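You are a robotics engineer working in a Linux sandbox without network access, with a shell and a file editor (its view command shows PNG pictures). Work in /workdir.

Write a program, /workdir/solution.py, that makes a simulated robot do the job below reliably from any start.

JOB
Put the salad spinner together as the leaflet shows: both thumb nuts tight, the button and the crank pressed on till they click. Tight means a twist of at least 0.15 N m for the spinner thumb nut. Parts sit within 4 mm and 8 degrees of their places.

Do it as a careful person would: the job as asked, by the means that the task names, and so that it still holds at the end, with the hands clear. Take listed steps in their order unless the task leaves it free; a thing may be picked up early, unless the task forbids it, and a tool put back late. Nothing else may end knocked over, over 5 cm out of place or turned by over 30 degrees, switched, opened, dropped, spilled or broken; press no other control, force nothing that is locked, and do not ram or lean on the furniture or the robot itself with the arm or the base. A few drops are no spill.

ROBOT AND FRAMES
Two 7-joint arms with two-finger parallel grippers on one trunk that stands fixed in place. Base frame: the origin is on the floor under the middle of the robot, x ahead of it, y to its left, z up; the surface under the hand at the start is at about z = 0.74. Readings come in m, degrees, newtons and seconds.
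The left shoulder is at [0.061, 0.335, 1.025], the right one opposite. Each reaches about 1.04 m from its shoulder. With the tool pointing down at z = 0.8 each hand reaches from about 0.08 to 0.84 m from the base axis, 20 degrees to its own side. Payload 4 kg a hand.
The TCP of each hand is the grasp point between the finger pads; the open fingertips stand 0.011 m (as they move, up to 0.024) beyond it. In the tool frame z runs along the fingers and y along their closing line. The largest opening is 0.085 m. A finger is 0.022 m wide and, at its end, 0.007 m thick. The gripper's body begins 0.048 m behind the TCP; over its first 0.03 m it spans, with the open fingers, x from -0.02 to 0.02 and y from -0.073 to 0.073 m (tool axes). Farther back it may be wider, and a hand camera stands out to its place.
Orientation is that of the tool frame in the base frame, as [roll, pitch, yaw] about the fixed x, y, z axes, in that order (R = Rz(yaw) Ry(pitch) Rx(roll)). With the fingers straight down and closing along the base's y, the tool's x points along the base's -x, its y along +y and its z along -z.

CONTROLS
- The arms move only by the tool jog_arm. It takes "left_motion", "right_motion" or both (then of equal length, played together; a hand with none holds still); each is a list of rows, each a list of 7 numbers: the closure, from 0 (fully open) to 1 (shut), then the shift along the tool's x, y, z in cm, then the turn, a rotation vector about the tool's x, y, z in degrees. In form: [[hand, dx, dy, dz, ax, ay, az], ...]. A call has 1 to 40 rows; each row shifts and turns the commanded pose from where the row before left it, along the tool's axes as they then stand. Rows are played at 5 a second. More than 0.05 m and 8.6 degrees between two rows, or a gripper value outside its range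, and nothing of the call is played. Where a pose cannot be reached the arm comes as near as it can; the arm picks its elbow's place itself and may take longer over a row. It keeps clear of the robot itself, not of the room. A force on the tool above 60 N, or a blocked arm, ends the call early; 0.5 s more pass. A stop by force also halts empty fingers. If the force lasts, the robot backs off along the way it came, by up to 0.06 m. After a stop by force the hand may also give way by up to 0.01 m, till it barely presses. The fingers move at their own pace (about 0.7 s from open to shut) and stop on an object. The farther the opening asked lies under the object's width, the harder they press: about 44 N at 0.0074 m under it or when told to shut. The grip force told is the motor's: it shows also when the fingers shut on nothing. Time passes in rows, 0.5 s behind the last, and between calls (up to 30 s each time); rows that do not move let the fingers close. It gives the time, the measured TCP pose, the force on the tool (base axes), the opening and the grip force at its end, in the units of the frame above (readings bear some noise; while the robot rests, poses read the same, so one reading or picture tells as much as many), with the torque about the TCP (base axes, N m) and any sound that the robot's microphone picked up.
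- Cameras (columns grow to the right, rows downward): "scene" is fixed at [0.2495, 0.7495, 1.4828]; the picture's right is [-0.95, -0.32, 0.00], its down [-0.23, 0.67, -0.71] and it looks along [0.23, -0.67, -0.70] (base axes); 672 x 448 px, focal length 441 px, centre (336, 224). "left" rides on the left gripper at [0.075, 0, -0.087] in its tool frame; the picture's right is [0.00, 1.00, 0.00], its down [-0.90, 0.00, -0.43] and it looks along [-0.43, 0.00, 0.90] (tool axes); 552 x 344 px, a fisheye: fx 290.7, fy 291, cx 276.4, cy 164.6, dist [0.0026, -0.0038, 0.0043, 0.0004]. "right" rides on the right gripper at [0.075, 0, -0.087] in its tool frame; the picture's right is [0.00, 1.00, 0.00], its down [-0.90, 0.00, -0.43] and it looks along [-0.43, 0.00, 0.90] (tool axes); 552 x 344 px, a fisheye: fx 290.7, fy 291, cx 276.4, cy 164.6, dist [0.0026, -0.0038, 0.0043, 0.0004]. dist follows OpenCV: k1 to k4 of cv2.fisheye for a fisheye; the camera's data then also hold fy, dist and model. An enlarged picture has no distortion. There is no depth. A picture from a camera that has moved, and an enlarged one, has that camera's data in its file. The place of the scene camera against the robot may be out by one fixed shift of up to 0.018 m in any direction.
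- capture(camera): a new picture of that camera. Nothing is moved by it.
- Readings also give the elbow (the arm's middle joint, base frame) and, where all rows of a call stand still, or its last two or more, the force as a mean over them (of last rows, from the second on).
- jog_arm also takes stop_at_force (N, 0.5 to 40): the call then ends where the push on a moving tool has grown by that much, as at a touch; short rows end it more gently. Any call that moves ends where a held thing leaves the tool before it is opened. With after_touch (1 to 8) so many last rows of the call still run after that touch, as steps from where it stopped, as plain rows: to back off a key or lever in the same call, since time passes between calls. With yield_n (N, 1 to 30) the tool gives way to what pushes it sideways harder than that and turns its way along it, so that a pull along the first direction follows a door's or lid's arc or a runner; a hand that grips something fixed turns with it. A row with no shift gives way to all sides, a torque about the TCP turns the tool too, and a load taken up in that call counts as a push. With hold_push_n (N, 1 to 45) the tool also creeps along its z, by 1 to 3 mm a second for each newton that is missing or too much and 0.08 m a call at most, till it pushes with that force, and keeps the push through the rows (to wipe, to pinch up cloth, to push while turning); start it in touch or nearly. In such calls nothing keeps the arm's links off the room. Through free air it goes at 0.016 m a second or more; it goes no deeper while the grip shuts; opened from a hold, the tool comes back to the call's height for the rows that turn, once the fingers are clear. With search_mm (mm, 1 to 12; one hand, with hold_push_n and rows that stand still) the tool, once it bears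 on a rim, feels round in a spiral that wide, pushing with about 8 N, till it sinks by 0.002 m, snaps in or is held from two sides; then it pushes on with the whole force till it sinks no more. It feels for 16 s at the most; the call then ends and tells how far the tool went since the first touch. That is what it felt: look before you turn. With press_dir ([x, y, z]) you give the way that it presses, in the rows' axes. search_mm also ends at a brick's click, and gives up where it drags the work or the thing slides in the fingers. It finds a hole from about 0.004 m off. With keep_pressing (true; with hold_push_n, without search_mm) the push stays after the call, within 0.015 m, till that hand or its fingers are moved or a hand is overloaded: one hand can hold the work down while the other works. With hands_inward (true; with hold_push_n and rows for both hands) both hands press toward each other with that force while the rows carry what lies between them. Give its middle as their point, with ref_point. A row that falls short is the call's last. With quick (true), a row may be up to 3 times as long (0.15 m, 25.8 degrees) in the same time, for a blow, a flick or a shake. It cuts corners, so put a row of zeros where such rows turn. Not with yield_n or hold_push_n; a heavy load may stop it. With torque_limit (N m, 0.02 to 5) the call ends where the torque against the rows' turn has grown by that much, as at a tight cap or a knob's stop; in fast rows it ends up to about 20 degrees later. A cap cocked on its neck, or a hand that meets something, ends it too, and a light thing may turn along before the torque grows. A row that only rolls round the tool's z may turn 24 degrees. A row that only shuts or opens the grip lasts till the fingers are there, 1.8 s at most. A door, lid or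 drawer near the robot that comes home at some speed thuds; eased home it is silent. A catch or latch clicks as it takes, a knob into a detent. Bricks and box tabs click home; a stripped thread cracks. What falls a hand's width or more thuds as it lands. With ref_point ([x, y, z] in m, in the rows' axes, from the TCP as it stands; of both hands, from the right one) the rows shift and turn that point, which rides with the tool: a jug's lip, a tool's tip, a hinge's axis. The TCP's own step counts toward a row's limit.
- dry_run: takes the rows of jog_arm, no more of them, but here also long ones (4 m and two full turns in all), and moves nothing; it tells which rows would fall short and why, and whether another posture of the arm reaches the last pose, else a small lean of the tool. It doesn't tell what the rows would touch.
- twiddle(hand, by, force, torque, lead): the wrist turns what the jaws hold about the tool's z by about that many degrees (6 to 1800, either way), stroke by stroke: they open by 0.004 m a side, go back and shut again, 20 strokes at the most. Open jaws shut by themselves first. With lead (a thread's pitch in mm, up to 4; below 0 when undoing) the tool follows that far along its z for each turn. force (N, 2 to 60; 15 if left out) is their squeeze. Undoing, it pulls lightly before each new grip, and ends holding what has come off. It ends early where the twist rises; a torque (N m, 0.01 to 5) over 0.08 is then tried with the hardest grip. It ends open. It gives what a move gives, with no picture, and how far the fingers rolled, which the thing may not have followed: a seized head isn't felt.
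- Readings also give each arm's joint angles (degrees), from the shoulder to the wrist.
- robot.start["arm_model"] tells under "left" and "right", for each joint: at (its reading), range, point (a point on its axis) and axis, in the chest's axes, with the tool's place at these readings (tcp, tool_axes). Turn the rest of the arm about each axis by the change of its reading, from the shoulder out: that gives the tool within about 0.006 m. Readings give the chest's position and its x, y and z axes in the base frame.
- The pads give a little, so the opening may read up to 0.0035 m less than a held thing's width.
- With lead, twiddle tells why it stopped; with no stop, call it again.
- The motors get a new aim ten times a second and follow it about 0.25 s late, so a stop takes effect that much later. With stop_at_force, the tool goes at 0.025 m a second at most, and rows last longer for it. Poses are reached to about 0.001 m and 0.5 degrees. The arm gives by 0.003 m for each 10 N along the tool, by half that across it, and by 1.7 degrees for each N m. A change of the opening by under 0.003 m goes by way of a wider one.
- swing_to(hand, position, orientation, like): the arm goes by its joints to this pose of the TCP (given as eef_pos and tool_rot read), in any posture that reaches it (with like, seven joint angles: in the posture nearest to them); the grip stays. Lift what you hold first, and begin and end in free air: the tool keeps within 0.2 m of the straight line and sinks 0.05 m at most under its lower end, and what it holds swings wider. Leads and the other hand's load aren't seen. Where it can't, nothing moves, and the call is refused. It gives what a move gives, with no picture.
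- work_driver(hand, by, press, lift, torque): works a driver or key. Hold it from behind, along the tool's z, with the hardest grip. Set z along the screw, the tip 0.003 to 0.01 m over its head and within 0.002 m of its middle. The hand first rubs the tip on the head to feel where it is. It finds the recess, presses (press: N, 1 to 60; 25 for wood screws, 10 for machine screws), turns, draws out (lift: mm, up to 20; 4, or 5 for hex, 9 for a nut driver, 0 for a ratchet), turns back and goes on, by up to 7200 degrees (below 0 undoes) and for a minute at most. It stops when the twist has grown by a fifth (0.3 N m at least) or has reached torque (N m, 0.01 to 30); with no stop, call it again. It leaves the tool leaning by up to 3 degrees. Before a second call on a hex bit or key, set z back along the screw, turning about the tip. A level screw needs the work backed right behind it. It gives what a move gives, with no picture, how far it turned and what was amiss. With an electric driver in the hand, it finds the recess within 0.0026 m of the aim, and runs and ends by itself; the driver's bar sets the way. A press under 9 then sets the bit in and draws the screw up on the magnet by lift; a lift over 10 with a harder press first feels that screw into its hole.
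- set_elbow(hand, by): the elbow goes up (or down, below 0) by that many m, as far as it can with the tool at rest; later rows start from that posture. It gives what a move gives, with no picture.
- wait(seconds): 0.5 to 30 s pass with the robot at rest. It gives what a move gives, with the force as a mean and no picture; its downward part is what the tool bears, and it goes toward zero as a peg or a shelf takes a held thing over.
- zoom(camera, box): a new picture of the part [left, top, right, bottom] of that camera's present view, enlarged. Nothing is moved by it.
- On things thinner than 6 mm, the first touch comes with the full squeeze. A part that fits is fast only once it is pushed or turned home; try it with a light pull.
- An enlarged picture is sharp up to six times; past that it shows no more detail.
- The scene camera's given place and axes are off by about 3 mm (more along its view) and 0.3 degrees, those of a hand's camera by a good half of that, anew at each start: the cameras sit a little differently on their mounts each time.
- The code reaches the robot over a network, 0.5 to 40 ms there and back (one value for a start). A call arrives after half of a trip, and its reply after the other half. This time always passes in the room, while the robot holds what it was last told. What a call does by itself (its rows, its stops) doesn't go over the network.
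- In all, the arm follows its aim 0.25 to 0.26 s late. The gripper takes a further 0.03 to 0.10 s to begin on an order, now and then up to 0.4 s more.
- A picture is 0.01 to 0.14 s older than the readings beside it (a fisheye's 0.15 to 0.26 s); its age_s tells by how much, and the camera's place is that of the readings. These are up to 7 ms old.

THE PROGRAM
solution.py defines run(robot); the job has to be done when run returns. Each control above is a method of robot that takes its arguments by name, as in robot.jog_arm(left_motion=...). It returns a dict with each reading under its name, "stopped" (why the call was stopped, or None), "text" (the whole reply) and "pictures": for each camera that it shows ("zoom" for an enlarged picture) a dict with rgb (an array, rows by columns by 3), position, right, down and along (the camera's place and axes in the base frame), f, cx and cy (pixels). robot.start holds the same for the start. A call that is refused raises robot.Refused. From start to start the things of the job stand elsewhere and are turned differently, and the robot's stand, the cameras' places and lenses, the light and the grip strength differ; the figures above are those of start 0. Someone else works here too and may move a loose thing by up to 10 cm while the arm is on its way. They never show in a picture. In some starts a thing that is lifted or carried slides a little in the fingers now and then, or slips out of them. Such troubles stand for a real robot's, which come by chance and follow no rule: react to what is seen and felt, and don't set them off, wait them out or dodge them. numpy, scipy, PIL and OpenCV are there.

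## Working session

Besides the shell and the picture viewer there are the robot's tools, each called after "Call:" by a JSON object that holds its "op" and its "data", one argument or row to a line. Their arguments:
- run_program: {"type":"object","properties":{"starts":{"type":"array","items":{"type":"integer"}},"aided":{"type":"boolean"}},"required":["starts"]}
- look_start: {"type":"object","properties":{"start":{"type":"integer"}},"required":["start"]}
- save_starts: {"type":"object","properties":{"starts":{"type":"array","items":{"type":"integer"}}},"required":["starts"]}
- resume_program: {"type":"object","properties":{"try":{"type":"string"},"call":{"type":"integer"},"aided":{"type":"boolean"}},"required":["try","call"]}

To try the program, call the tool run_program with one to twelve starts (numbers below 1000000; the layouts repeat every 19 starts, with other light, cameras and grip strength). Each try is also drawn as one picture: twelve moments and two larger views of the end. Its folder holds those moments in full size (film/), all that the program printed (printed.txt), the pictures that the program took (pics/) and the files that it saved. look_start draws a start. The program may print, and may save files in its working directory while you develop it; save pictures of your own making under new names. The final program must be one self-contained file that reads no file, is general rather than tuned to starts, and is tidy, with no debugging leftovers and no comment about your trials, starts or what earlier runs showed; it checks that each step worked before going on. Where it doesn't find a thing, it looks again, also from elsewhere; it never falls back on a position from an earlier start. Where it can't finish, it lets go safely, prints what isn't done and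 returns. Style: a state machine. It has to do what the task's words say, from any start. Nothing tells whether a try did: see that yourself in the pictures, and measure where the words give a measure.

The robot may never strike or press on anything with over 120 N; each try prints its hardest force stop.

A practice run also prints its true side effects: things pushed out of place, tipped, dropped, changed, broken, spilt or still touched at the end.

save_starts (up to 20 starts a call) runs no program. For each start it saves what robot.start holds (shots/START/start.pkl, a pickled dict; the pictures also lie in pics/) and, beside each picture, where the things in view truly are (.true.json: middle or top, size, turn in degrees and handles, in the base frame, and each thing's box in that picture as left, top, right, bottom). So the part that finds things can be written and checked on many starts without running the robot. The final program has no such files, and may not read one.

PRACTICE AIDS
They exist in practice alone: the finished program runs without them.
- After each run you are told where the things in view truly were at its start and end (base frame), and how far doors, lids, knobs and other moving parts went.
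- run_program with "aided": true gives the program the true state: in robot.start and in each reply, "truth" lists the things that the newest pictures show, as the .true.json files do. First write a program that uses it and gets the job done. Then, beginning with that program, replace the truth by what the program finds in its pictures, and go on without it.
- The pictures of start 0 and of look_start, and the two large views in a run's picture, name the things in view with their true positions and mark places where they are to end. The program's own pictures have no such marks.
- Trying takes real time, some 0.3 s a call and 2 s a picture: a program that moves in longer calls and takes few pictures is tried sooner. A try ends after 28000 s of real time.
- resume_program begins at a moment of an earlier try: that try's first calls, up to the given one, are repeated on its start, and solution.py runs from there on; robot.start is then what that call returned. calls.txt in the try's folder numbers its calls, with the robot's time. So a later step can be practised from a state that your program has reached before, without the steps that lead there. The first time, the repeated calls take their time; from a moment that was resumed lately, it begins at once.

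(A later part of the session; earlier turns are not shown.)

Call:
{"op": "run_program", "data": {
  "starts": [30,3,100,101,102,103,104,105,106,107,108,109]
}}

```text
start 30: the program ran to its end; ended at 1300 s after 995 calls; force stops 0; side effects: none; picture: runs/021_start30/film.png
truly, at the start (base frame, m): spinner bowl middle [0.415, -0.033, 0.79], turned -173.0 degrees; pivot bush middle [0.447, 0.317, 0.756], turned 62.0 degrees; spinner basket middle [0.575, 0.313, 0.787], turned -3.0 degrees; drive disc middle [0.37, 0.189, 0.769], turned 177.0 degrees; spinner lid middle [0.481, -0.245, 0.771], turned -90.0 degrees; red pinion middle [0.274, -0.083, 0.748], turned 90.0 degrees; blue idler gear middle [0.546, -0.376, 0.756], turned 133.0 degrees; orange crank gear middle [0.266, -0.455, 0.766], turned -15.0 degrees; brake plunger middle [0.457, -0.39, 0.766], turned -109.0 degrees; gear cover middle [0.301, -0.34, 0.759], turned 25.0 degrees; spinner thumb nut middle [0.32, 0.515, 0.747], turned 88.0 degrees; spinner thumb nut middle [0.428, 0.523, 0.747], turned 159.0 degrees; brake button middle [0.278, 0.302, 0.755], turned 144.0 degrees; spinner crank middle [0.356, -0.45, 0.754], turned 99.0 degrees; grey salad spinner board middle [0.421, -0.295, 0.752], turned -90.0 degrees; white salad spinner board middle [0.421, 0.255, 0.744], turned -90.0 degrees
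truly, at the end (base frame, m): spinner bowl middle [0.418, -0.029, 0.79], turned -177.0 degrees; pivot bush middle [0.418, -0.028, 0.752], turned 7.0 degrees; spinner basket middle [0.418, -0.029, 0.786], turned -55.0 degrees; drive disc middle [0.418, -0.029, 0.84], turned 150.0 degrees; spinner lid middle [0.418, -0.029, 0.856], turned -87.0 degrees; red pinion middle [0.418, -0.029, 0.851], turned -82.0 degrees; blue idler gear middle [0.419, -0.051, 0.851], turned -155.0 degrees; orange crank gear middle [0.421, -0.083, 0.863], turned 50.0 degrees; brake plunger middle [0.416, -0.005, 0.861], turned -40.0 degrees; gear cover middle [0.419, -0.036, 0.855], turned -85.0 degrees; spinner thumb nut middle [0.435, -0.041, 0.874], turned 161.0 degrees; spinner thumb nut middle [0.414, 0.027, 0.874], turned -123.0 degrees; brake button middle [0.416, -0.005, 0.878], turned 96.0 degrees; spinner crank middle [0.4, -0.085, 0.893], turned -84.0 degrees; white salad spinner board middle [0.421, 0.255, 0.744], turned -90.0 degrees; grey salad spinner board middle [0.421, -0.295, 0.752], turned -90.0 degrees
The salad spinner is put together.
done 13 calls 995 cpu 55 6:take:ar is no longer where it was 12:put_down 12:put_down

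start 3: the program ran to its end; ended at 1374 s after 1018 calls; force stops 0; side effects: none; picture: runs/021_start3/film.png
truly, at the start (base frame, m): spinner bowl middle [0.544, 0.027, 0.79], turned 175.0 degrees; pivot bush middle [0.3, 0.462, 0.748], turned 54.0 degrees; spinner basket middle [0.609, 0.449, 0.787], turned -123.0 degrees; drive disc middle [0.395, 0.239, 0.769], turned -90.0 degrees; spinner lid middle [0.531, -0.195, 0.771], turned -90.0 degrees; red pinion middle [0.301, -0.331, 0.752], turned -100.0 degrees; blue idler gear middle [0.323, -0.047, 0.748], turned 137.0 degrees; orange crank gear middle [0.537, -0.432, 0.76], turned 179.0 degrees; brake plunger middle [0.338, -0.404, 0.758], turned 105.0 degrees; gear cover middle [0.405, -0.221, 0.759], turned -90.0 degrees; spinner thumb nut middle [0.52, 0.196, 0.755], turned 73.0 degrees; spinner thumb nut middle [0.282, 0.18, 0.747], turned -153.0 degrees; brake button middle [0.349, 0.348, 0.755], turned -106.0 degrees; spinner crank middle [0.534, -0.387, 0.758], turned 146.0 degrees; white salad spinner board middle [0.471, 0.305, 0.744], turned -90.0 degrees; grey salad spinner board middle [0.471, -0.245, 0.752], turned -90.0 degrees
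truly, at the end (base frame, m): spinner bowl middle [0.544, 0.03, 0.79], turned 176.0 degrees; pivot bush middle [0.543, 0.03, 0.752], turned -172.0 degrees; spinner basket middle [0.543, 0.03, 0.786], turned -165.0 degrees; drive disc middle [0.543, 0.031, 0.84], turned -107.0 degrees; spinner lid middle [0.543, 0.03, 0.856], turned -92.0 degrees; red pinion middle [0.543, 0.03, 0.851], turned 69.0 degrees; blue idler gear middle [0.542, 0.008, 0.851], turned 153.0 degrees; orange crank gear middle [0.542, -0.024, 0.863], turned -135.0 degrees; brake plunger middle [0.544, 0.054, 0.861], turned -129.0 degrees; gear cover middle [0.544, 0.023, 0.855], turned -90.0 degrees; spinner thumb nut middle [0.545, 0.086, 0.874], turned -164.0 degrees; spinner thumb nut middle [0.56, 0.017, 0.874], turned 43.0 degrees; brake button middle [0.544, 0.054, 0.878], turned -171.0 degrees; spinner crank middle [0.521, -0.024, 0.893], turned -91.0 degrees; white salad spinner board middle [0.471, 0.305, 0.744], turned -90.0 degrees; grey salad spinner board middle [0.471, -0.245, 0.752], turned -90.0 degrees
The salad spinner is put together.
done 13 calls 1018 cpu 65 0:put_down 0:put_down 4:put_down 12:put_down 12:put_down

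start 100: the program ran to its end; ended at 1235 s after 935 calls; force stops 0; side effects: none; picture: runs/021_start100/film.png
truly, at the start (base frame, m): spinner bowl middle [0.507, -0.018, 0.79], turned -80.0 degrees; pivot bush middle [0.622, 0.211, 0.756], turned 178.0 degrees; spinner basket middle [0.459, 0.389, 0.787], turned -47.0 degrees; drive disc middle [0.395, 0.189, 0.769], turned -90.0 degrees; spinner lid middle [0.473, -0.26, 0.771], turned -79.0 degrees; red pinion middle [0.317, -0.217, 0.756], turned 170.0 degrees; blue idler gear middle [0.471, -0.444, 0.756], turned -64.0 degrees; orange crank gear middle [0.363, -0.062, 0.76], turned 33.0 degrees; brake plunger middle [0.294, -0.289, 0.758], turned 66.0 degrees; gear cover middle [0.36, -0.474, 0.756], turned 143.0 degrees; spinner thumb nut middle [0.583, 0.111, 0.755], turned 171.0 degrees; spinner thumb nut middle [0.35, 0.02, 0.747], turned 133.0 degrees; brake button middle [0.326, 0.362, 0.755], turned 23.0 degrees; spinner crank middle [0.55, -0.469, 0.75], turned -144.0 degrees; grey salad spinner board middle [0.471, -0.295, 0.752], turned -90.0 degrees; white salad spinner board middle [0.471, 0.255, 0.744], turned -90.0 degrees
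truly, at the end (base frame, m): spinner bowl middle [0.506, -0.014, 0.79], turned -80.0 degrees; pivot bush middle [0.506, -0.014, 0.752], turned 179.0 degrees; spinner basket middle [0.506, -0.014, 0.786], turned -96.0 degrees; drive disc middle [0.506, -0.014, 0.84], turned -107.0 degrees; spinner lid middle [0.506, -0.014, 0.856], turned -87.0 degrees; red pinion middle [0.506, -0.014, 0.851], turned 82.0 degrees; blue idler gear middle [0.507, -0.036, 0.851], turned 19.0 degrees; orange crank gear middle [0.51, -0.068, 0.863], turned -70.0 degrees; brake plunger middle [0.505, 0.01, 0.861], turned 97.0 degrees; gear cover middle [0.507, -0.021, 0.855], turned -85.0 degrees; spinner thumb nut middle [0.524, -0.026, 0.874], turned -161.0 degrees; spinner thumb nut middle [0.503, 0.042, 0.874], turned -57.0 degrees; brake button middle [0.505, 0.01, 0.878], turned -34.0 degrees; spinner crank middle [0.488, -0.07, 0.893], turned -85.0 degrees; grey salad spinner board middle [0.471, -0.295, 0.752], turned -90.0 degrees; white salad spinner board middle [0.471, 0.255, 0.744], turned -90.0 degrees
The salad spinner is put together.
done 13 calls 935 cpu 59 12:put_down 12:put_down

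start 101: the program ran to its end; ended at 1249 s after 968 calls; force stops 0; side effects: none; picture: runs/021_start101/film.png
truly, at the start (base frame, m): spinner bowl middle [0.513, -0.028, 0.79], turned -84.0 degrees; pivot bush middle [0.58, 0.089, 0.748], turned -1.0 degrees; spinner basket middle [0.401, 0.443, 0.784], turned 117.0 degrees; drive disc middle [0.349, 0.204, 0.769], turned -176.0 degrees; spinner lid middle [0.531, -0.245, 0.771], turned -90.0 degrees; red pinion middle [0.324, -0.07, 0.748], turned -49.0 degrees; blue idler gear middle [0.418, -0.452, 0.754], turned 30.0 degrees; orange crank gear middle [0.292, -0.25, 0.764], turned 70.0 degrees; brake plunger middle [0.387, -0.149, 0.766], turned 52.0 degrees; gear cover middle [0.405, -0.271, 0.759], turned -90.0 degrees; spinner thumb nut middle [0.341, 0.01, 0.747], turned -137.0 degrees; spinner thumb nut middle [0.619, 0.099, 0.752], turned -16.0 degrees; brake button middle [0.547, 0.291, 0.755], turned -120.0 degrees; spinner crank middle [0.496, -0.507, 0.757], turned 149.0 degrees; grey salad spinner board middle [0.471, -0.295, 0.752], turned -90.0 degrees; white salad spinner board middle [0.471, 0.255, 0.744], turned -90.0 degrees
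truly, at the end (base frame, m): spinner bowl middle [0.515, -0.028, 0.79], turned -87.0 degrees; pivot bush middle [0.515, -0.029, 0.752], turned 176.0 degrees; spinner basket middle [0.515, -0.028, 0.786], turned 44.0 degrees; drive disc middle [0.515, -0.028, 0.84], turned 165.0 degrees; spinner lid middle [0.515, -0.028, 0.856], turned -88.0 degrees; red pinion middle [0.515, -0.028, 0.851], turned -135.0 degrees; blue idler gear middle [0.516, -0.05, 0.851], turned -163.0 degrees; orange crank gear middle [0.516, -0.082, 0.863], turned 60.0 degrees; brake plunger middle [0.514, -0.004, 0.861], turned 103.0 degrees; gear cover middle [0.514, -0.033, 0.855], turned -88.0 degrees; spinner thumb nut middle [0.513, 0.028, 0.874], turned 26.0 degrees; spinner thumb nut middle [0.532, -0.041, 0.874], turned -89.0 degrees; brake button middle [0.514, -0.004, 0.878], turned 179.0 degrees; spinner crank middle [0.495, -0.082, 0.892], turned -89.0 degrees; white salad spinner board middle [0.471, 0.255, 0.744], turned -90.0 degrees; grey salad spinner board middle [0.471, -0.295, 0.752], turned -90.0 degrees
The salad spinner is put together.
done 13 calls 968 cpu 59 0:put_down 0:put_down

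start 102: the program ran to its end; ended at 1260 s after 947 calls; force stops 0; side effects: none; picture: runs/021_start102/film.png
truly, at the start (base frame, m): spinner bowl middle [0.425, -0.131, 0.79], turned -94.0 degrees; pivot bush middle [0.292, -0.031, 0.748], turned 161.0 degrees; spinner basket middle [0.486, 0.296, 0.787], turned -25.0 degrees; drive disc middle [0.345, 0.089, 0.769], turned -90.0 degrees; spinner lid middle [0.481, -0.345, 0.771], turned -90.0 degrees; red pinion middle [0.558, -0.151, 0.748], turned -117.0 degrees; blue idler gear middle [0.359, -0.264, 0.756], turned 130.0 degrees; orange crank gear middle [0.371, -0.486, 0.768], turned 44.0 degrees; brake plunger middle [0.233, -0.248, 0.746], turned 90.0 degrees; gear cover middle [0.355, -0.371, 0.759], turned -90.0 degrees; spinner thumb nut middle [0.266, 0.253, 0.755], turned -108.0 degrees; spinner thumb nut middle [0.477, 0.148, 0.755], turned 7.0 degrees; brake button middle [0.269, 0.2, 0.755], turned -41.0 degrees; spinner crank middle [0.518, -0.629, 0.757], turned 120.0 degrees; white salad spinner board middle [0.421, 0.155, 0.744], turned -90.0 degrees; grey salad spinner board middle [0.421, -0.395, 0.752], turned -90.0 degrees
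truly, at the end (base frame, m): spinner bowl middle [0.426, -0.129, 0.79], turned -97.0 degrees; pivot bush middle [0.427, -0.129, 0.752], turned -179.0 degrees; spinner basket middle [0.427, -0.13, 0.786], turned -70.0 degrees; drive disc middle [0.426, -0.13, 0.84], turned -108.0 degrees; spinner lid middle [0.426, -0.129, 0.856], turned -99.0 degrees; red pinion middle [0.426, -0.13, 0.851], turned -25.0 degrees; blue idler gear middle [0.422, -0.151, 0.851], turned -113.0 degrees; orange crank gear middle [0.418, -0.183, 0.863], turned 98.0 degrees; brake plunger middle [0.429, -0.106, 0.861], turned -129.0 degrees; gear cover middle [0.425, -0.136, 0.855], turned -97.0 degrees; spinner thumb nut middle [0.441, -0.145, 0.874], turned -93.0 degrees; spinner thumb nut middle [0.434, -0.074, 0.874], turned 157.0 degrees; brake button middle [0.429, -0.106, 0.878], turned -123.0 degrees; spinner crank middle [0.397, -0.18, 0.893], turned -97.0 degrees; white salad spinner board middle [0.421, 0.155, 0.744], turned -90.0 degrees; grey salad spinner board middle [0.421, -0.395, 0.752], turned -90.0 degrees
The salad spinner is put together.
done 13 calls 947 cpu 54 7:put_down 7:put_down

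start 103: the program ran to its end; ended at 1236 s after 967 calls; force stops 0; side effects: none; picture: runs/021_start103/film.png
truly, at the start (base frame, m): spinner bowl middle [0.519, -0.115, 0.79], turned -96.0 degrees; pivot bush middle [0.422, 0.223, 0.756], turned 21.0 degrees; spinner basket middle [0.538, 0.297, 0.787], turned -170.0 degrees; drive disc middle [0.421, 0.113, 0.769], turned -90.0 degrees; spinner lid middle [0.581, -0.345, 0.771], turned -90.0 degrees; red pinion middle [0.456, -0.633, 0.748], turned -77.0 degrees; blue idler gear middle [0.373, -0.09, 0.748], turned 108.0 degrees; orange crank gear middle [0.352, -0.146, 0.76], turned -164.0 degrees; brake plunger middle [0.461, -0.566, 0.746], turned -179.0 degrees; gear cover middle [0.455, -0.371, 0.759], turned -90.0 degrees; spinner thumb nut middle [0.556, 0.115, 0.755], turned -178.0 degrees; spinner thumb nut middle [0.648, -0.088, 0.747], turned 39.0 degrees; brake button middle [0.418, 0.358, 0.747], turned 109.0 degrees; spinner crank middle [0.572, -0.5, 0.766], turned -63.0 degrees; white salad spinner board middle [0.521, 0.155, 0.744], turned -90.0 degrees; grey salad spinner board middle [0.521, -0.395, 0.752], turned -90.0 degrees
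truly, at the end (base frame, m): spinner bowl middle [0.517, -0.114, 0.79], turned -99.0 degrees; pivot bush middle [0.518, -0.114, 0.752], turned -9.0 degrees; spinner basket middle [0.517, -0.114, 0.786], turned 148.0 degrees; drive disc middle [0.517, -0.114, 0.84], turned -113.0 degrees; spinner lid middle [0.517, -0.114, 0.856], turned -87.0 degrees; red pinion middle [0.517, -0.114, 0.851], turned -83.0 degrees; blue idler gear middle [0.518, -0.135, 0.851], turned 34.0 degrees; orange crank gear middle [0.521, -0.167, 0.863], turned 168.0 degrees; brake plunger middle [0.516, -0.09, 0.861], turned -46.0 degrees; gear cover middle [0.519, -0.12, 0.855], turned -87.0 degrees; spinner thumb nut middle [0.535, -0.126, 0.874], turned -31.0 degrees; spinner thumb nut middle [0.514, -0.058, 0.874], turned -151.0 degrees; brake button middle [0.516, -0.09, 0.878], turned 168.0 degrees; spinner crank middle [0.499, -0.169, 0.892], turned -87.0 degrees; grey salad spinner board middle [0.521, -0.395, 0.752], turned -90.0 degrees; white salad spinner board middle [0.521, 0.155, 0.744], turned -90.0 degrees
The salad spinner is put together.
done 13 calls 967 cpu 51 7:put_down 7:put_down

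start 104: the program ran to its end; ended at 1307 s after 1081 calls; force stops 0; side effects: none; picture: runs/021_start104/film.png
truly, at the start (base frame, m): spinner bowl middle [0.455, -0.023, 0.79], turned -11.0 degrees; pivot bush middle [0.419, 0.517, 0.748], turned -110.0 degrees; spinner basket middle [0.578, 0.324, 0.787], turned 156.0 degrees; drive disc middle [0.344, 0.225, 0.769], turned -172.0 degrees; spinner lid middle [0.481, -0.245, 0.771], turned -90.0 degrees; red pinion middle [0.334, -0.552, 0.748], turned -110.0 degrees; blue idler gear middle [0.283, -0.563, 0.748], turned -67.0 degrees; orange crank gear middle [0.248, -0.003, 0.76], turned -25.0 degrees; brake plunger middle [0.366, -0.421, 0.766], turned 177.0 degrees; gear cover middle [0.478, -0.467, 0.757], turned -167.0 degrees; spinner thumb nut middle [0.244, 0.057, 0.747], turned -36.0 degrees; spinner thumb nut middle [0.315, -0.026, 0.747], turned -134.0 degrees; brake button middle [0.414, 0.389, 0.755], turned 91.0 degrees; spinner crank middle [0.329, -0.344, 0.765], turned -86.0 degrees; grey salad spinner board middle [0.421, -0.295, 0.752], turned -90.0 degrees; white salad spinner board middle [0.421, 0.255, 0.744], turned -90.0 degrees
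truly, at the end (base frame, m): spinner bowl middle [0.455, -0.019, 0.79], turned -12.0 degrees; pivot bush middle [0.455, -0.019, 0.752], turned -180.0 degrees; spinner basket middle [0.455, -0.019, 0.786], turned 115.0 degrees; drive disc middle [0.455, -0.019, 0.84], turned 165.0 degrees; spinner lid middle [0.455, -0.019, 0.856], turned -94.0 degrees; red pinion middle [0.455, -0.019, 0.851], turned -140.0 degrees; blue idler gear middle [0.454, -0.042, 0.851], turned 4.0 degrees; orange crank gear middle [0.451, -0.074, 0.863], turned -48.0 degrees; brake plunger middle [0.457, 0.004, 0.861], turned -125.0 degrees; gear cover middle [0.456, -0.026, 0.855], turned -94.0 degrees; spinner thumb nut middle [0.471, -0.034, 0.874], turned 103.0 degrees; spinner thumb nut middle [0.459, 0.036, 0.874], turned -67.0 degrees; brake button middle [0.457, 0.004, 0.879], turned 20.0 degrees; spinner crank middle [0.43, -0.072, 0.892], turned -94.0 degrees; grey salad spinner board middle [0.421, -0.295, 0.752], turned -90.0 degrees; white salad spinner board middle [0.421, 0.255, 0.744], turned -90.0 degrees
The salad spinner is put together.
done 13 calls 1081 cpu 47

start 105: the program ran to its end; ended at 1264 s after 951 calls; force stops 0; side effects: none; picture: runs/021_start105/film.png
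truly, at the start (base frame, m): spinner bowl middle [0.502, -0.027, 0.79], turned -179.0 degrees; pivot bush middle [0.3, 0.454, 0.748], turned 4.0 degrees; spinner basket middle [0.611, 0.299, 0.787], turned -88.0 degrees; drive disc middle [0.395, 0.189, 0.769], turned -90.0 degrees; spinner lid middle [0.531, -0.245, 0.771], turned -90.0 degrees; red pinion middle [0.339, -0.361, 0.756], turned 163.0 degrees; blue idler gear middle [0.325, 0.015, 0.748], turned 116.0 degrees; orange crank gear middle [0.577, -0.401, 0.768], turned -89.0 degrees; brake plunger middle [0.406, -0.553, 0.758], turned -106.0 degrees; gear cover middle [0.405, -0.271, 0.759], turned -90.0 degrees; spinner thumb nut middle [0.357, -0.072, 0.747], turned -21.0 degrees; spinner thumb nut middle [0.443, 0.385, 0.755], turned 2.0 degrees; brake button middle [0.336, 0.066, 0.747], turned -19.0 degrees; spinner crank middle [0.481, -0.486, 0.757], turned 87.0 degrees; white salad spinner board middle [0.471, 0.255, 0.744], turned -90.0 degrees; grey salad spinner board middle [0.471, -0.295, 0.752], turned -90.0 degrees
truly, at the end (base frame, m): spinner bowl middle [0.502, -0.024, 0.79], turned 179.0 degrees; spinner basket middle [0.502, -0.024, 0.786], turned -127.0 degrees; spinner lid middle [0.502, -0.024, 0.856], turned -90.0 degrees; orange crank gear middle [0.502, -0.078, 0.863], turned -44.0 degrees; brake plunger middle [0.502, 0.0, 0.861], turned -10.0 degrees; gear cover middle [0.503, -0.031, 0.855], turned -89.0 degrees; spinner thumb nut middle [0.519, -0.037, 0.874], turned 179.0 degrees; spinner thumb nut middle [0.502, 0.032, 0.874], turned 108.0 degrees; brake button middle [0.502, 0.0, 0.878], turned -9.0 degrees; spinner crank middle [0.481, -0.078, 0.893], turned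 -89.0 degrees; white salad spinner board middle [0.471, 0.255, 0.744], turned -90.0 degrees; grey salad spinner board middle [0.471, -0.295, 0.752], turned -90.0 degrees
The salad spinner is put together.
done 13 calls 951 cpu 66 9:carry:t arm was stopped on its way 9:recover:t slipped out of the fingers 9:search

start 106: the program ran to its end; ended at 1293 s after 1032 calls; force stops 0; side effects: none; picture: runs/021_start106/film.png
truly, at the start (base frame, m): spinner bowl middle [0.415, -0.033, 0.79], turned -173.0 degrees; pivot bush middle [0.447, 0.317, 0.756], turned 62.0 degrees; spinner basket middle [0.575, 0.313, 0.787], turned -3.0 degrees; drive disc middle [0.37, 0.189, 0.769], turned 177.0 degrees; spinner lid middle [0.481, -0.245, 0.771], turned -90.0 degrees; red pinion middle [0.274, -0.083, 0.748], turned 90.0 degrees; blue idler gear middle [0.546, -0.376, 0.756], turned 133.0 degrees; orange crank gear middle [0.266, -0.455, 0.766], turned -15.0 degrees; brake plunger middle [0.457, -0.39, 0.766], turned -109.0 degrees; gear cover middle [0.301, -0.34, 0.759], turned 25.0 degrees; spinner thumb nut middle [0.32, 0.515, 0.747], turned 88.0 degrees; spinner thumb nut middle [0.428, 0.523, 0.747], turned 159.0 degrees; brake button middle [0.278, 0.302, 0.755], turned 144.0 degrees; spinner crank middle [0.356, -0.45, 0.754], turned 99.0 degrees; grey salad spinner board middle [0.421, -0.295, 0.752], turned -90.0 degrees; white salad spinner board middle [0.421, 0.255, 0.744], turned -90.0 degrees
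truly, at the end (base frame, m): spinner bowl middle [0.418, -0.028, 0.79], turned -178.0 degrees; pivot bush middle [0.418, -0.027, 0.752], turned 13.0 degrees; spinner basket middle [0.418, -0.028, 0.786], turned -53.0 degrees; drive disc middle [0.418, -0.028, 0.84], turned 146.0 degrees; spinner lid middle [0.417, -0.028, 0.856], turned -87.0 degrees; red pinion middle [0.418, -0.029, 0.851], turned -68.0 degrees; blue idler gear middle [0.419, -0.05, 0.851], turned -160.0 degrees; orange crank gear middle [0.42, -0.082, 0.863], turned -27.0 degrees; brake plunger middle [0.416, -0.005, 0.861], turned -28.0 degrees; gear cover middle [0.418, -0.035, 0.855], turned -86.0 degrees; spinner thumb nut middle [0.435, -0.04, 0.874], turned 149.0 degrees; spinner thumb nut middle [0.415, 0.028, 0.874], turned -118.0 degrees; brake button middle [0.416, -0.004, 0.879], turned 105.0 degrees; spinner crank middle [0.398, -0.084, 0.892], turned -87.0 degrees; white salad spinner board middle [0.421, 0.255, 0.744], turned -90.0 degrees; grey salad spinner board middle [0.421, -0.295, 0.752], turned -90.0 degrees
The salad spinner is put together.
done 13 calls 1032 cpu 57 2:take:sc is no longer where it was 12:put_down

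start 107: the program ran to its end; ended at 1236 s after 928 calls; force stops 0; side effects: none; picture: runs/021_start107/film.png
truly, at the start (base frame, m): spinner bowl middle [0.431, -0.031, 0.79], turned 176.0 degrees; pivot bush middle [0.23, 0.342, 0.748], turned 130.0 degrees; spinner basket middle [0.517, 0.388, 0.787], turned 147.0 degrees; drive disc middle [0.307, 0.222, 0.769], turned -81.0 degrees; spinner lid middle [0.48, -0.25, 0.771], turned -91.0 degrees; red pinion middle [0.417, -0.444, 0.756], turned 174.0 degrees; blue idler gear middle [0.296, -0.038, 0.748], turned 46.0 degrees; orange crank gear middle [0.279, 0.022, 0.76], turned -128.0 degrees; brake plunger middle [0.512, -0.405, 0.766], turned 35.0 degrees; gear cover middle [0.282, -0.179, 0.759], turned -97.0 degrees; spinner thumb nut middle [0.553, 0.194, 0.755], turned 21.0 degrees; spinner thumb nut middle [0.567, 0.045, 0.747], turned 16.0 degrees; brake button middle [0.386, 0.371, 0.755], turned 108.0 degrees; spinner crank middle [0.333, -0.399, 0.765], turned -139.0 degrees; white salad spinner board middle [0.421, 0.255, 0.744], turned -90.0 degrees; salad spinner leaflet middle [0.701, -0.077, 0.873], turned -91.0 degrees
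truly, at the end (base frame, m): spinner bowl middle [0.43, -0.028, 0.79], turned 174.0 degrees; pivot bush middle [0.43, -0.028, 0.752], turned 82.0 degrees; spinner basket middle [0.43, -0.029, 0.786], turned 96.0 degrees; drive disc middle [0.43, -0.028, 0.84], turned -109.0 degrees; spinner lid middle [0.43, -0.028, 0.856], turned -87.0 degrees; red pinion middle [0.43, -0.028, 0.851], turned 171.0 degrees; blue idler gear middle [0.432, -0.05, 0.851], turned -56.0 degrees; orange crank gear middle [0.433, -0.081, 0.863], turned -101.0 degrees; brake plunger middle [0.43, -0.004, 0.861], turned 113.0 degrees; gear cover middle [0.431, -0.035, 0.855], turned -86.0 degrees; spinner thumb nut middle [0.428, 0.028, 0.874], turned 159.0 degrees; spinner thumb nut middle [0.448, -0.04, 0.874], turned 78.0 degrees; brake button middle [0.43, -0.004, 0.878], turned 37.0 degrees; spinner crank middle [0.412, -0.083, 0.892], turned -87.0 degrees; white salad spinner board middle [0.421, 0.255, 0.744], turned -90.0 degrees; grey salad spinner board middle [0.419, -0.3, 0.752], turned -91.0 degrees
The salad spinner is put together.
done 13 calls 928 cpu 55 0:put_down

start 108: the program ran to its end; ended at 1513 s after 1106 calls; force stops 0; side effects: none; picture: runs/021_start108/film.png
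truly, at the start (base frame, m): spinner bowl middle [0.48, -0.077, 0.79], turned -4.0 degrees; pivot bush middle [0.642, 0.169, 0.756], turned -29.0 degrees; spinner basket middle [0.616, 0.336, 0.787], turned -50.0 degrees; drive disc middle [0.445, 0.139, 0.769], turned -90.0 degrees; spinner lid middle [0.581, -0.295, 0.771], turned -90.0 degrees; red pinion middle [0.511, -0.478, 0.756], turned -112.0 degrees; blue idler gear middle [0.338, -0.449, 0.748], turned -144.0 degrees; orange crank gear middle [0.652, -0.423, 0.768], turned -150.0 degrees; brake plunger middle [0.368, -0.526, 0.746], turned 3.0 degrees; gear cover middle [0.455, -0.321, 0.759], turned -90.0 degrees; spinner thumb nut middle [0.383, 0.271, 0.755], turned -41.0 degrees; spinner thumb nut middle [0.638, 0.082, 0.755], turned -63.0 degrees; brake button middle [0.431, 0.346, 0.755], turned 18.0 degrees; spinner crank middle [0.575, -0.523, 0.75], turned 171.0 degrees; white salad spinner board middle [0.521, 0.205, 0.744], turned -90.0 degrees; grey salad spinner board middle [0.521, -0.345, 0.752], turned -90.0 degrees
truly, at the end (base frame, m): spinner bowl middle [0.479, -0.077, 0.79], turned -3.0 degrees; pivot bush middle [0.478, -0.077, 0.752], turned -50.0 degrees; spinner basket middle [0.478, -0.077, 0.786], turned -92.0 degrees; drive disc middle [0.478, -0.077, 0.84], turned -100.0 degrees; spinner lid middle [0.478, -0.077, 0.856], turned -92.0 degrees; red pinion middle [0.478, -0.078, 0.851], turned 19.0 degrees; blue idler gear middle [0.477, -0.099, 0.851], turned -11.0 degrees; orange crank gear middle [0.477, -0.131, 0.863], turned -106.0 degrees; brake plunger middle [0.479, -0.053, 0.861], turned 74.0 degrees; gear cover middle [0.478, -0.084, 0.855], turned -91.0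 degrees; spinner thumb nut middle [0.48, -0.021, 0.874], turned 81.0 degrees; spinner thumb nut middle [0.495, -0.091, 0.874], turned 72.0 degrees; brake button middle [0.479, -0.053, 0.878], turned -51.0 degrees; spinner crank middle [0.455, -0.132, 0.893], turned -88.0 degrees; white salad spinner board middle [0.521, 0.205, 0.744], turned -90.0 degrees; grey salad spinner board middle [0.521, -0.345, 0.752], turned -90.0 degrees
The salad spinner is put together.
done 13 calls 1106 cpu 66 5:fit:r does not go into its place 5:put_down 7:put_down 7:put_down 12:put_down 12:put_down

start 109: the program ran to its end; ended at 1206 s after 919 calls; force stops 0; side effects: none; picture: runs/021_start109/film.png
truly, at the start (base frame, m): spinner bowl middle [0.473, -0.013, 0.79], turned -74.0 degrees; pivot bush middle [0.295, 0.342, 0.756], turned -18.0 degrees; spinner basket middle [0.57, 0.365, 0.787], turned 168.0 degrees; drive disc middle [0.343, 0.221, 0.769], turned -89.0 degrees; spinner lid middle [0.481, -0.245, 0.771], turned -90.0 degrees; red pinion middle [0.331, 0.083, 0.748], turned -178.0 degrees; blue idler gear middle [0.328, -0.185, 0.756], turned 35.0 degrees; orange crank gear middle [0.27, -0.258, 0.768], turned 12.0 degrees; brake plunger middle [0.322, -0.098, 0.758], turned -71.0 degrees; gear cover middle [0.326, -0.468, 0.757], turned -44.0 degrees; spinner thumb nut middle [0.276, 0.041, 0.747], turned 21.0 degrees; spinner thumb nut middle [0.522, 0.173, 0.755], turned -28.0 degrees; brake button middle [0.573, 0.219, 0.755], turned 64.0 degrees; spinner crank middle [0.559, -0.506, 0.757], turned 42.0 degrees; white salad spinner board middle [0.417, 0.288, 0.744], turned -89.0 degrees; grey salad spinner board middle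 [0.421, -0.295, 0.752], turned -90.0 degrees
truly, at the end (base frame, m): spinner bowl middle [0.474, -0.008, 0.79], turned -73.0 degrees; pivot bush middle [0.474, -0.008, 0.752], turned -125.0 degrees; spinner basket middle [0.474, -0.008, 0.786], turned 120.0 degrees; drive disc middle [0.474, -0.008, 0.84], turned -117.0 degrees; spinner lid middle [0.473, -0.009, 0.856], turned -95.0 degrees; red pinion middle [0.474, -0.008, 0.851], turned -147.0 degrees; blue idler gear middle [0.471, -0.03, 0.851], turned 70.0 degrees; orange crank gear middle [0.469, -0.062, 0.863], turned 11.0 degrees; brake plunger middle [0.476, 0.015, 0.861], turned -116.0 degrees; gear cover middle [0.473, -0.016, 0.855], turned -94.0 degrees; spinner thumb nut middle [0.489, -0.023, 0.874], turned 162.0 degrees; spinner thumb nut middle [0.478, 0.047, 0.874], turned 99.0 degrees; brake button middle [0.476, 0.015, 0.878], turned 30.0 degrees; spinner crank middle [0.448, -0.061, 0.893], turned -93.0 degrees; white salad spinner board middle [0.417, 0.288, 0.744], turned -89.0 degrees; grey salad spinner board middle [0.421, -0.295, 0.752], turned -90.0 degrees
The salad spinner is put together.
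done 13 calls 919 cpu 63 2:take:sc is no longer where it was
```

```bash
cd /workdir/dev; cat seg; ./seg 021_start105 '== 9 thumb nut take' '== 9 thumb nut screw' | grep -v 'zoom\|wait\|after_slide' | cut -c1-260 | head -70
```

```text
#!/bin/bash
# seg RUN_START 'from' 'to'
awk "/$2/{f=1} f{print} f&&/$3/&&!/$2/{exit}" /workdir/runs/$1/log.txt | grep -v "wait\|zoom" | sed -E 's/ el \[[^]]*\]//; s/stopped in row ([0-9]+)[^:]*: (.{22}).*/STOP\1 \2/; s/ j7 [-0-9]+//; s/Mz[-0-9.]+ //; s/ +/ /g; s/\[ /[/g; s/ \]/]/g; s/best_fit//; s/true tilt/tt/; s/stop=/s/' | cut -c1-170
== 9 thumb nut take call 491
 #492 617s l jog_4 [426.9 429.5 913.] yaw-177.3 [-0.1 -0.] F [-0.5 1.1 0.5] gap38.6/0N 
 #493 618s l jog_3 [442.4 387.2 815.5] yaw-175.8 [-0. 0.3] F [0. 0.1 0.6] gap38.6/0N 
 [take] q0.80 thumb nut c[445.2 385.4 756.4] foot749.4 tilt0.8 yaw4.1 
 #496 620s l jog_4 s5.0 [446.1 385.6 800.7] yaw-175.7 [0. 0.7] F [0.1 -0.2 0.] gap38.6/0N 
 #497 623s l jog_11 s5.0 [445.7 385.3 780.4] yaw-175.8 [0. 0.7] F [0. 0.5 0.4] gap38.6/0N 
 #498 624s l jog_1 [446.2 385.2 780.7] yaw-175.8 [0. 0.7] F [-0.5 0.2 0.1] gap25.0/37N 
 [fit_held] q0.83 thumb nut c[444.8 385.1 756.6] foot749.6 tilt0.4 yaw3.9 
 #501 627s l jog_5 [446.7 385.3 795.9] yaw-175.8 [0. 0.7] F [-0.5 -0.5 -0.8] gap25.0/37N 
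== 9 thumb nut carry call 501
 #502 628s l jog_1 [446.1 386.5 813.9] yaw-175.7 [0. 0.7] F [0.1 0.3 0.4] gap25.0/36N 
 #503 630s l jog_6 [477.1 190.6 868.5] yaw160.9 [0.3 0.4] F [-0.5 0.4 0.] gap0.0/30N 
 #504 630s l jog_6 [476.3 190. 868.4] yaw160.8 [0.1 0.5] F [-0.1 0.9 0.7] gap0.0/30N STOP1 the held thing left th
 TROUBLE 9 carry the left arm was stopped on its way
== 9 thumb nut recover call 504
 TROUBLE 9 recover the thumb nut slipped out of the fingers
== 9 thumb nut recover call 504
 #505 631s l jog_1 [476.5 190.3 868.6] yaw160.8 [0.1 0.5] F [-0.9 0.4 -0.1] gap8.2/0N 
 #506 632s l jog_3 [476.2 191.3 903.4] yaw160.8 [0.2 0.5] F [0. -0.7 0.] gap8.2/0N 
== 9 thumb nut prepare call 506
 #507 634s l jog_6 [514.3 51.2 1040.5] yaw179.9 [0.2 -0.] F [0.7 1.8 -0.3] gap8.2/0N 
 #508 635s l jog_1 [514.2 51.2 1040.5] yaw179.9 [0.1 -0.] F [-0.2 0.1 0.8] gap85.1/0N 
 #511 638s l jog_5 [454.7 -100.1 1040.] yaw-179.6 [0. -18.] F [1.2 0.7 -0.9] gap85.1/0N 
 [gauge_spinner] q0.65 covered lid c[502.9 -25.4 860.5] foot832.6 tilt0.0 yaw-88.1 
 [gauge_spinner] q0.65 covered lid c[502.9 -25.4 860.5] foot832.6 tilt0.0 yaw-88.1 
 [gauge_seat] q0.51 stud c[500.9 30.9 872.7] foot832.7 tilt0.0 yaw-88.1 
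== 9 thumb nut find call 513
 #514 642s l jog_6 [486.6 116.8 1039.7] yaw179.9 [-0.2 -0.2] F [0.7 -0.2 -0.7] gap85.1/0N 
 #517 644s l jog_5 [425.2 264.4 1041.3] yaw179.9 [-0.1 0.1] F [0.3 0.3 -0.4] gap85.1/0N 
 measure[examine] q0.00 thumb nut c[475.5 190.3 844.] foot837.0 tilt0.6 yaw-19.3 
 measure[examine] q0.00 pivot bush c[475.5 190.2 845.] foot837.0 tilt0.6 yaw-19.3 
== 9 thumb nut search call 519
 #520 647s l jog_3 [425.7 293.1 1040.5] yaw179.8 [0.1 -18.1] F [0.8 0.8 0.] gap85.1/0N 
 #522 capture l 
 #523 650s l jog_6 [513.9 91.2 1039.5] yaw-179.9 [0.2 0.] F [0. -0.6 0.1] gap85.1/0N 
 #525 capture l 
 sightings thumb nut [('0.95', array([462.4, 284.8, 755.1])), ('0.43', array([543.7, -96.3, 851.9]))]
== 9 thumb nut prepare call 525
== 9 thumb nut find call 525
 #526 652s l jog_3 [501.1 185.6 1040.2] yaw-180.0 [-0.2 0.] F [0.1 -0.3 0.2] gap85.1/0N 
 #529 655s l jog_6 [419.4 384.4 1040.4] yaw-180.0 [-0.2 0.] F [-1.2 -0.4 0.5] gap85.1/0N 
 measure[examine] q0.73 thumb nut c[462.5 285.1 755.7] foot748.7 tilt0.0 yaw-1.1 
 measure[examine] q0.48 pivot bush c[464.8 286. 767.2] foot762.5 tilt54.3 yaw38.1 
 plan_fitting ('w', 0.025, 'gap', 0.039, 'tcp', array([0. , 0. , 30.8]), 'lean 0', 'slant 0') 0.1s
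== 9 thumb nut take call 531
 #532 658s l jog_4 [442.5 327.4 910.2] yaw173.7 [0.2 0.1] F [0.3 -0.5 1.6] gap39.1/0N 
 #533 659s l jog_3 [461.9 284.4 815.7] yaw169.2 [0.2 0.1] F [1.4 -0.8 -0.6] gap39.1/0N 
 [take] q0.81 thumb nut c[463.2 284.3 756.3] foot749.3 tilt1.1 yaw-1.1 
 #536 662s l jog_4 s5.0 [464.4 284.2 799.3] yaw168.6 [0.4 1.] F [-0.3 -0.6 0.3] gap39.1/0N 
 #537 664s l jog_10 s5.0 [464. 284.4 779.1] yaw169.0 [0.1 1.2] F [0.2 -0.5 0.] gap39.1/0N 
 #538 665s l jog_1 [463.9 284.4 779.] yaw169.0 [0.1 1.2] F [0.1 -0.2 0.4] gap25.2/37N 
 [fit_held] q0.85 thumb nut c[463.9 284.7 756.1] foot749.1 tilt0.9 yaw-1.2 
 #541 668s l jog_5 [464.7 284.4 794.5] yaw169.0 [0.1 1.1] F [0.1 -0.6 0.] gap25.2/37N 
== 9 thumb nut carry call 541
 #542 669s l jog_1 [464.2 285.5 811.7] yaw168.9 [0.1 1.2] F [0.3 -0.8 -0.3] gap25.2/37N 
 #543 671s l jog_5 [485.4 141.5 899.2] yaw154.0 [0.3 0.6] F [-0.4 0.2 0.6] gap25.2/37N 
 #544 672s l jog_4 [501. 30.4 927.5] yaw141.8 [-0.2 0.] F [0.9 0.1 -0.3] gap25.2/37N 
== 9 thumb nut fit call 544
 [fit_held] q0.87 thumb nut c[501.3 31.5 905.] foot898.0 tilt0.4 yaw-28.3 
 [take_aim] q0.81 covered lid c[503. -25.6 860.4] foot832.5 tilt0.0 yaw-88.0 
 [gauge_seat] q0.55 stud c[500.8 30.2 872.6] foot832.6 tilt0.0 yaw-88.0 
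 #548 674s l jog_1 [500.8 29.6 926.4] yaw141.8 [-0.1 -0.] F [0.7 0. -0.5] gap25.2/37N 
 #549 676s l jog_4 s5.0 [499.7 30.3 916.8] yaw141.8 [0.3 -0.1] F [0.4 -0.6 0.2] gap25.2/37N 
 #550 678s l jog_3 s5.0 [501. 30.1 910.6] yaw141.8 [0.4 0.3] F [-0.5 -0.7 0.2] gap25.2/37N 
 #551 681s l jog_14 s5.0 [500.9 29.3 903.7] yaw141.9 [0.2 0.6] F [0.2 -0.7 1.5] gap25.2/36N STOP12 the force on the tool 
 #552 682s l jog_1 [500. 29.4 903.9] yaw141.9 [0.1 0.1] F [0.7 0.3 0.5] gap32.7/0N 
 #553 683s l jog_3 [501.1 29. 938.6] yaw141.9 [0.1 0.1] F [-1.4 0.4 -1.1] gap32.7/0N 
== 9 thumb nut check call 553
 #554 685s l jog_6 [513.6 54.4 1040.1] yaw-179.8 [0.1 -0.2] F [-0.1 0.2 0.3] gap32.7/0N 
 #555 686s l jog_1 [513.8 54.1 1041.1] yaw-179.7 [-0.1 -0.3] F [0.2 0.3 0.3] gap85.1/0N 
```

View /workdir/runs/021_start105/film.png

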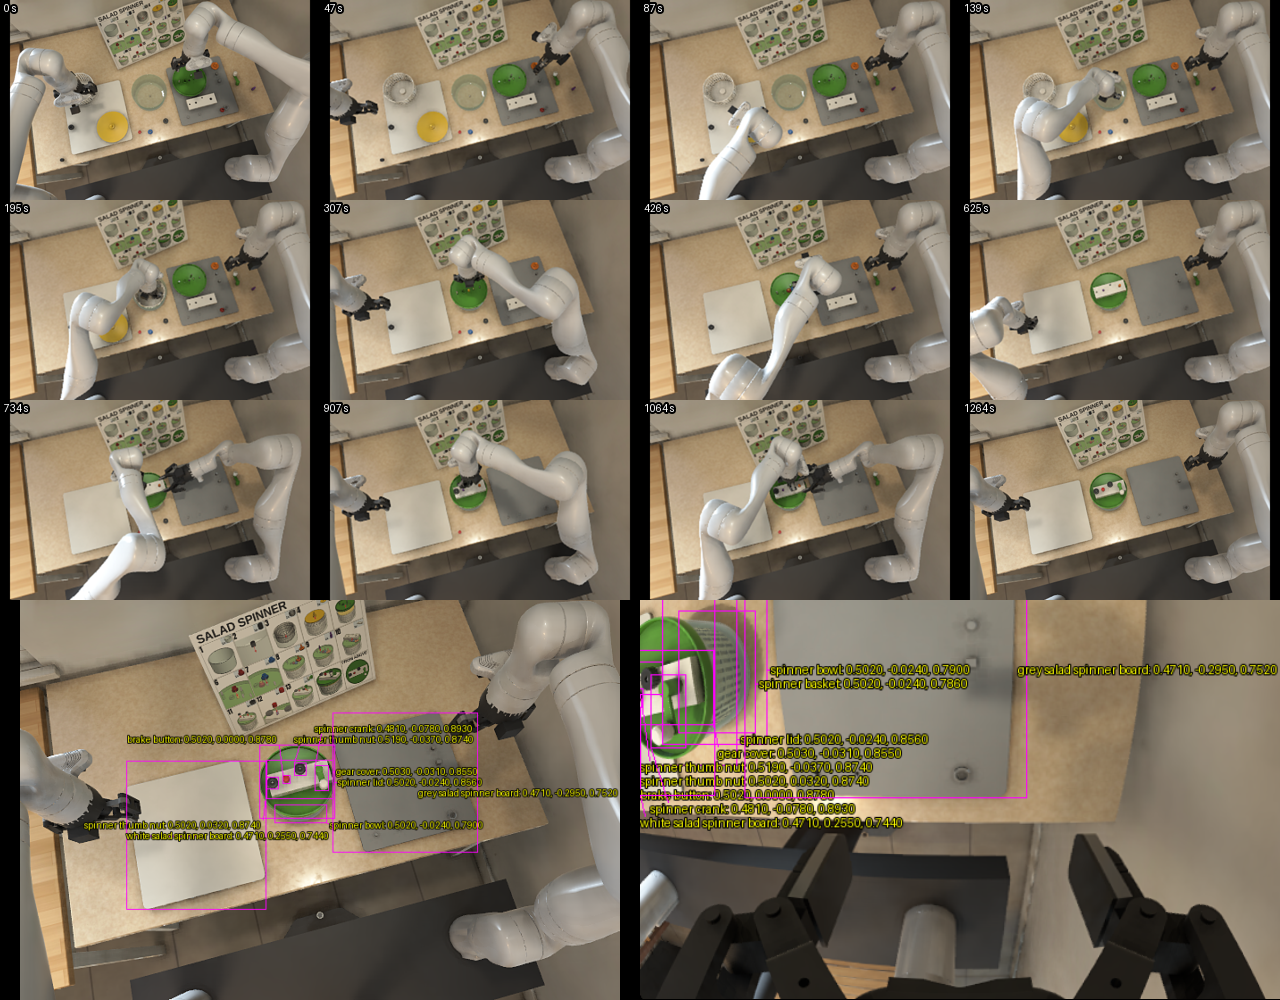

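```bash
cd /workdir/dev; ./seg 021_start108 '== 4 red pinion fit' '== 6 orange crank gear prepare' | grep -v 'after_slide' | cut -c1-135 | awk 'NR<=62'
```

```text
== 4 red pinion fit call 263
 [fit_held] q0.89 red pinion c[479.7 -80.4 886.8] foot878.1 tilt0.4 yaw140.6 
 [take_aim] q0.90 bare lid c[479.3 -78.6 860.9] foot832.9 tilt0.0 yaw-89.9 
 [gauge_seat] q0.50 drive disc c[479.3 -78.9 839.9] foot818.9 tilt0.1 yaw-89.9 
 #267 334s r jog_1 [479. -75.2 912.6] yaw-69.6 [-0.3 0.1] F [0. -0.2 0.] gap15.2/35N 
 #268 335s r jog_3 s5.0 [479. -73.9 905.1] yaw-69.6 [-0.1 0.6] F [-0.6 -0.3 0.] gap15.2/34N 
 #269 336s r jog_4 s5.0 [479.1 -75.1 899.] yaw-69.6 [-0.2 0.6] F [0.3 0.3 -0.7] gap15.2/35N 
 #270 342s r jog_27 s5.0 [479. -74.5 877.7] yaw-69.6 [-0.1 0.6] F [0.8 0.4 0.] gap15.2/34N STOP26 the force on the tool 
 #271 343s r jog_1 [479. -74.5 877.6] yaw-69.6 [-0.1 0.6] F [-0.2 0. -0.6] gap23.3/0N 
 #272 344s r jog_3 [478.7 -74.9 912.7] yaw-69.6 [-0.1 0.6] F [0.9 -0.2 0.9] gap23.3/0N 
== 4 red pinion check call 272
 #273 345s r jog_1 [478.8 -74.7 919.] yaw-69.6 [-0.1 0.5] F [-0.2 1.2 0.2] gap23.3/0N 
 #274 346s r jog_5 [481.4 -51. 955.2] yaw-106.5 [0.2 0.1] F [-0.1 0.5 0.] gap23.3/0N 
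 #275 348s r jog_5 [484.3 -25.7 998.] yaw-143.4 [-0.3 0.2] F [0.7 -0.3 -0.7] gap23.3/0N 
 #276 350s r jog_5 [485.7 -3.4 1040.2] yaw-179.9 [0.3 -0.2] F [0.9 0.9 -0.7] gap23.3/0N 
 #277 351s r jog_1 [485.4 -3.2 1039.9] yaw-179.8 [0.2 -0.1] F [-0.1 0.2 -0.1] gap85.4/0N 
 #280 353s r jog_4 [485.6 -154.3 1040.7] yaw-179.7 [0. -0.2] F [0.1 0.3 0.9] gap85.4/0N 
 [gauge_spinner] q0.79 bare lid c[479.6 -78.2 860.8] foot832.8 tilt0.0 yaw-89.5 
 [gauge_spinner] q0.79 bare lid c[479.6 -78.2 860.8] foot832.8 tilt0.0 yaw-89.5 
 [sits] q0.71 red pinion c[480. -78.6 851.3] foot842.7 tilt0.2 yaw-89.3 
== 5 blue idler gear prepare call 282
== 5 blue idler gear find call 282
 #283 358s r jog_5 [426.8 -317.3 1039.9] yaw-179.8 [-0.2 -0.1] F [-0.5 -0.4 0.7] gap85.4/0N 
 #284 359s r jog_4 [377.4 -449.3 1039.5] yaw179.8 [0.1 0.1] F [0.4 0.3 0.3] gap85.4/0N 
 #287 363s r jog_6 [197.7 -342.2 1040.5] yaw-179.8 [0.2 -17.8] F [-0.5 0.5 0.7] gap85.4/0N 
 measure[examine] q0.87 blue idler gear c[337.9 -449.3 748.7] foot740.1 tilt0.0 yaw-4.2 
 plan_fitting ('w', 0.015, 'gap', 0.028999999999999998, 'tcp', array([-3. , 1.1, 34.3]), 'lean 10', 'slant 10') 0.3s
== 5 blue idler gear take call 289
 #290 366s r jog_4 [268.2 -397.5 925.4] yaw167.6 [2.2 -4.3] F [-0.3 0.5 -0.3] gap29.2/0N 
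 #291 367s r jog_4 [341. -450.7 809.1] yaw155.8 [4. 9.3] F [-1.1 -0.3 -0.7] gap29.2/0N 
 [take] q0.90 blue idler gear c[338. -448.7 748.3] foot739.7 tilt0.8 yaw-4.4 
 #294 370s r jog_4 s5.0 [337.7 -448.9 795.1] yaw155.9 [3.8 8.2] F [-0.4 -0.3 -0.6] gap29.2/0N 
 #295 372s r jog_11 s5.0 [334.5 -448. 773.5] yaw155.4 [3.9 8.2] F [-0.2 0.6 0.6] gap29.2/0N 
 #296 374s r jog_1 [334.6 -448.1 773.8] yaw155.4 [3.8 8.1] F [0.7 -1.1 0.6] gap15.4/35N 
 [fit_held] q0.90 blue idler gear c[337.6 -449.5 747.9] foot739.3 tilt0.6 yaw-4.5 
 #299 376s r jog_5 [335.4 -447.6 790.4] yaw155.4 [3.8 8.1] F [0.8 -0.4 -0.1] gap15.4/35N 
== 5 blue idler gear carry call 299
 #300 377s r jog_1 [335.6 -447.6 816.4] yaw155.4 [3.9 8.2] F [0.4 -0.4 -1.1] gap15.4/35N 
 #301 380s r jog_7 [418.7 -247.1 872.2] yaw-155.0 [-3.2 6.1] F [0. -0.8 0.3] gap15.4/35N 
 #302 382s r jog_6 [478.3 -102.7 928.1] yaw-119.5 [-8.8 4.8] F [1.4 0.2 -0.2] gap15.4/34N 
 #303 384s r jog_4 s7 [478.1 -102.6 911.6] yaw-119.6 [-8.7 4.8] F [-0.9 0.1 -0.1] gap15.4/35N 
== 5 blue idler gear fit call 303
 [fit_held] q0.92 blue idler gear c[478.9 -100.5 885.9] foot877.3 tilt0.4 yaw80.5 
 [take_aim] q0.85 bare lid c[479.3 -78.1 861.2] foot833.2 tilt0.0 yaw-89.7 
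 #307 386s r jog_1 [478.3 -101.6 911.3] yaw-119.5 [-8.6 5.3] F [-0.1 -0.5 -0.7] gap15.4/35N 
 #308 387s r jog_4 s5.0 [478.9 -102.8 901.6] yaw-119.5 [-8.7 5.4] F [-0.1 -0.2 -0.2] gap15.4/35N 
 #309 388s r jog_3 s5.0 [479. -102.2 896.9] yaw-119.5 [-8.6 5.3] F [0. 0.1 0.4] gap15.4/35N 
 #310 392s r jog_25 s5.0 [479. -101.9 884.1] yaw-119.5 [-8.6 5.3] F [-0.6 -0.8 0.] gap15.4/34N STOP17 the force on the tool 
 #311 394s r jog_7 [478.9 -102. 910.8] yaw-119.5 [-8.6 5.3] F [0.5 -0.1 -0.3] gap15.4/35N 
 [fit_held] q0.93 blue idler gear c[479.2 -99.9 884.9] foot876.2 tilt0.2 yaw80.5 
 [take_aim] q0.85 bare lid c[479.3 -77.8 861.2] foot833.2 tilt0.0 yaw-89.7 
 #315 396s r jog_1 [478.8 -102.1 910.5] yaw-119.5 [-8.6 5.3] F [0.3 -1. -0.6] gap15.4/35N 
 #316 397s r jog_3 s5.0 [478.6 -101.9 902.7] yaw-119.6 [-8.7 4.8] F [-1.2 0.4 -0.2] gap15.4/35N 
 #317 398s r jog_4 s5.0 [478.4 -102.3 895.8] yaw-119.6 [-8.7 4.9] F [-0.2 0.3 -1.8] gap15.4/34N 
 #318 402s r jog_24 s5.0 [478.7 -101.8 883.7] yaw-119.5 [-8.6 5.3] F [-0.5 -0.8 -0.4] gap15.4/35N STOP16 the force on the tool 
 #319 403s r jog_4 [478.8 -102.2 896.] yaw-119.5 [-8.6 5.3] F [0.8 1. 0.4] gap15.4/35N 
 #320 404s r jog_1 [480.6 -102.1 896.3] yaw-119.5 [-8.6 5.3] F [0.1 0.5 0.] gap15.4/35N 
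 #321 406s r jog_24 s5.0 [480.1 -101.6 891.6] yaw-119.5 [-8.6 5.3] F [0.3 0.2 1.4] gap15.4/35N STOP9 the force on the tool 
 #322 407s r jog_2 [480. -101.9 896.5] yaw-119.5 [-8.6 5.3] F [0.3 -0.3 0.4] gap15.4/34N 
 #323 408s r jog_1 [479.7 -100.7 896.3] yaw-119.6 [-8.7 4.8] F [0.9 -0.1 -0.1] gap15.4/35N 
 #324 411s r jog_25 s5.0 [479.3 -101.3 891.3] yaw-119.6 [-8.7 4.8] F [0.3 -0.4 -0.3] gap15.4/34N STOP10 the force on the tool 
 #325 412s r jog_2 [479.7 -100.4 896.6] yaw-119.6 [-8.7 4.8] F [-0.1 0.6 0.4] gap15.4/35N 
```

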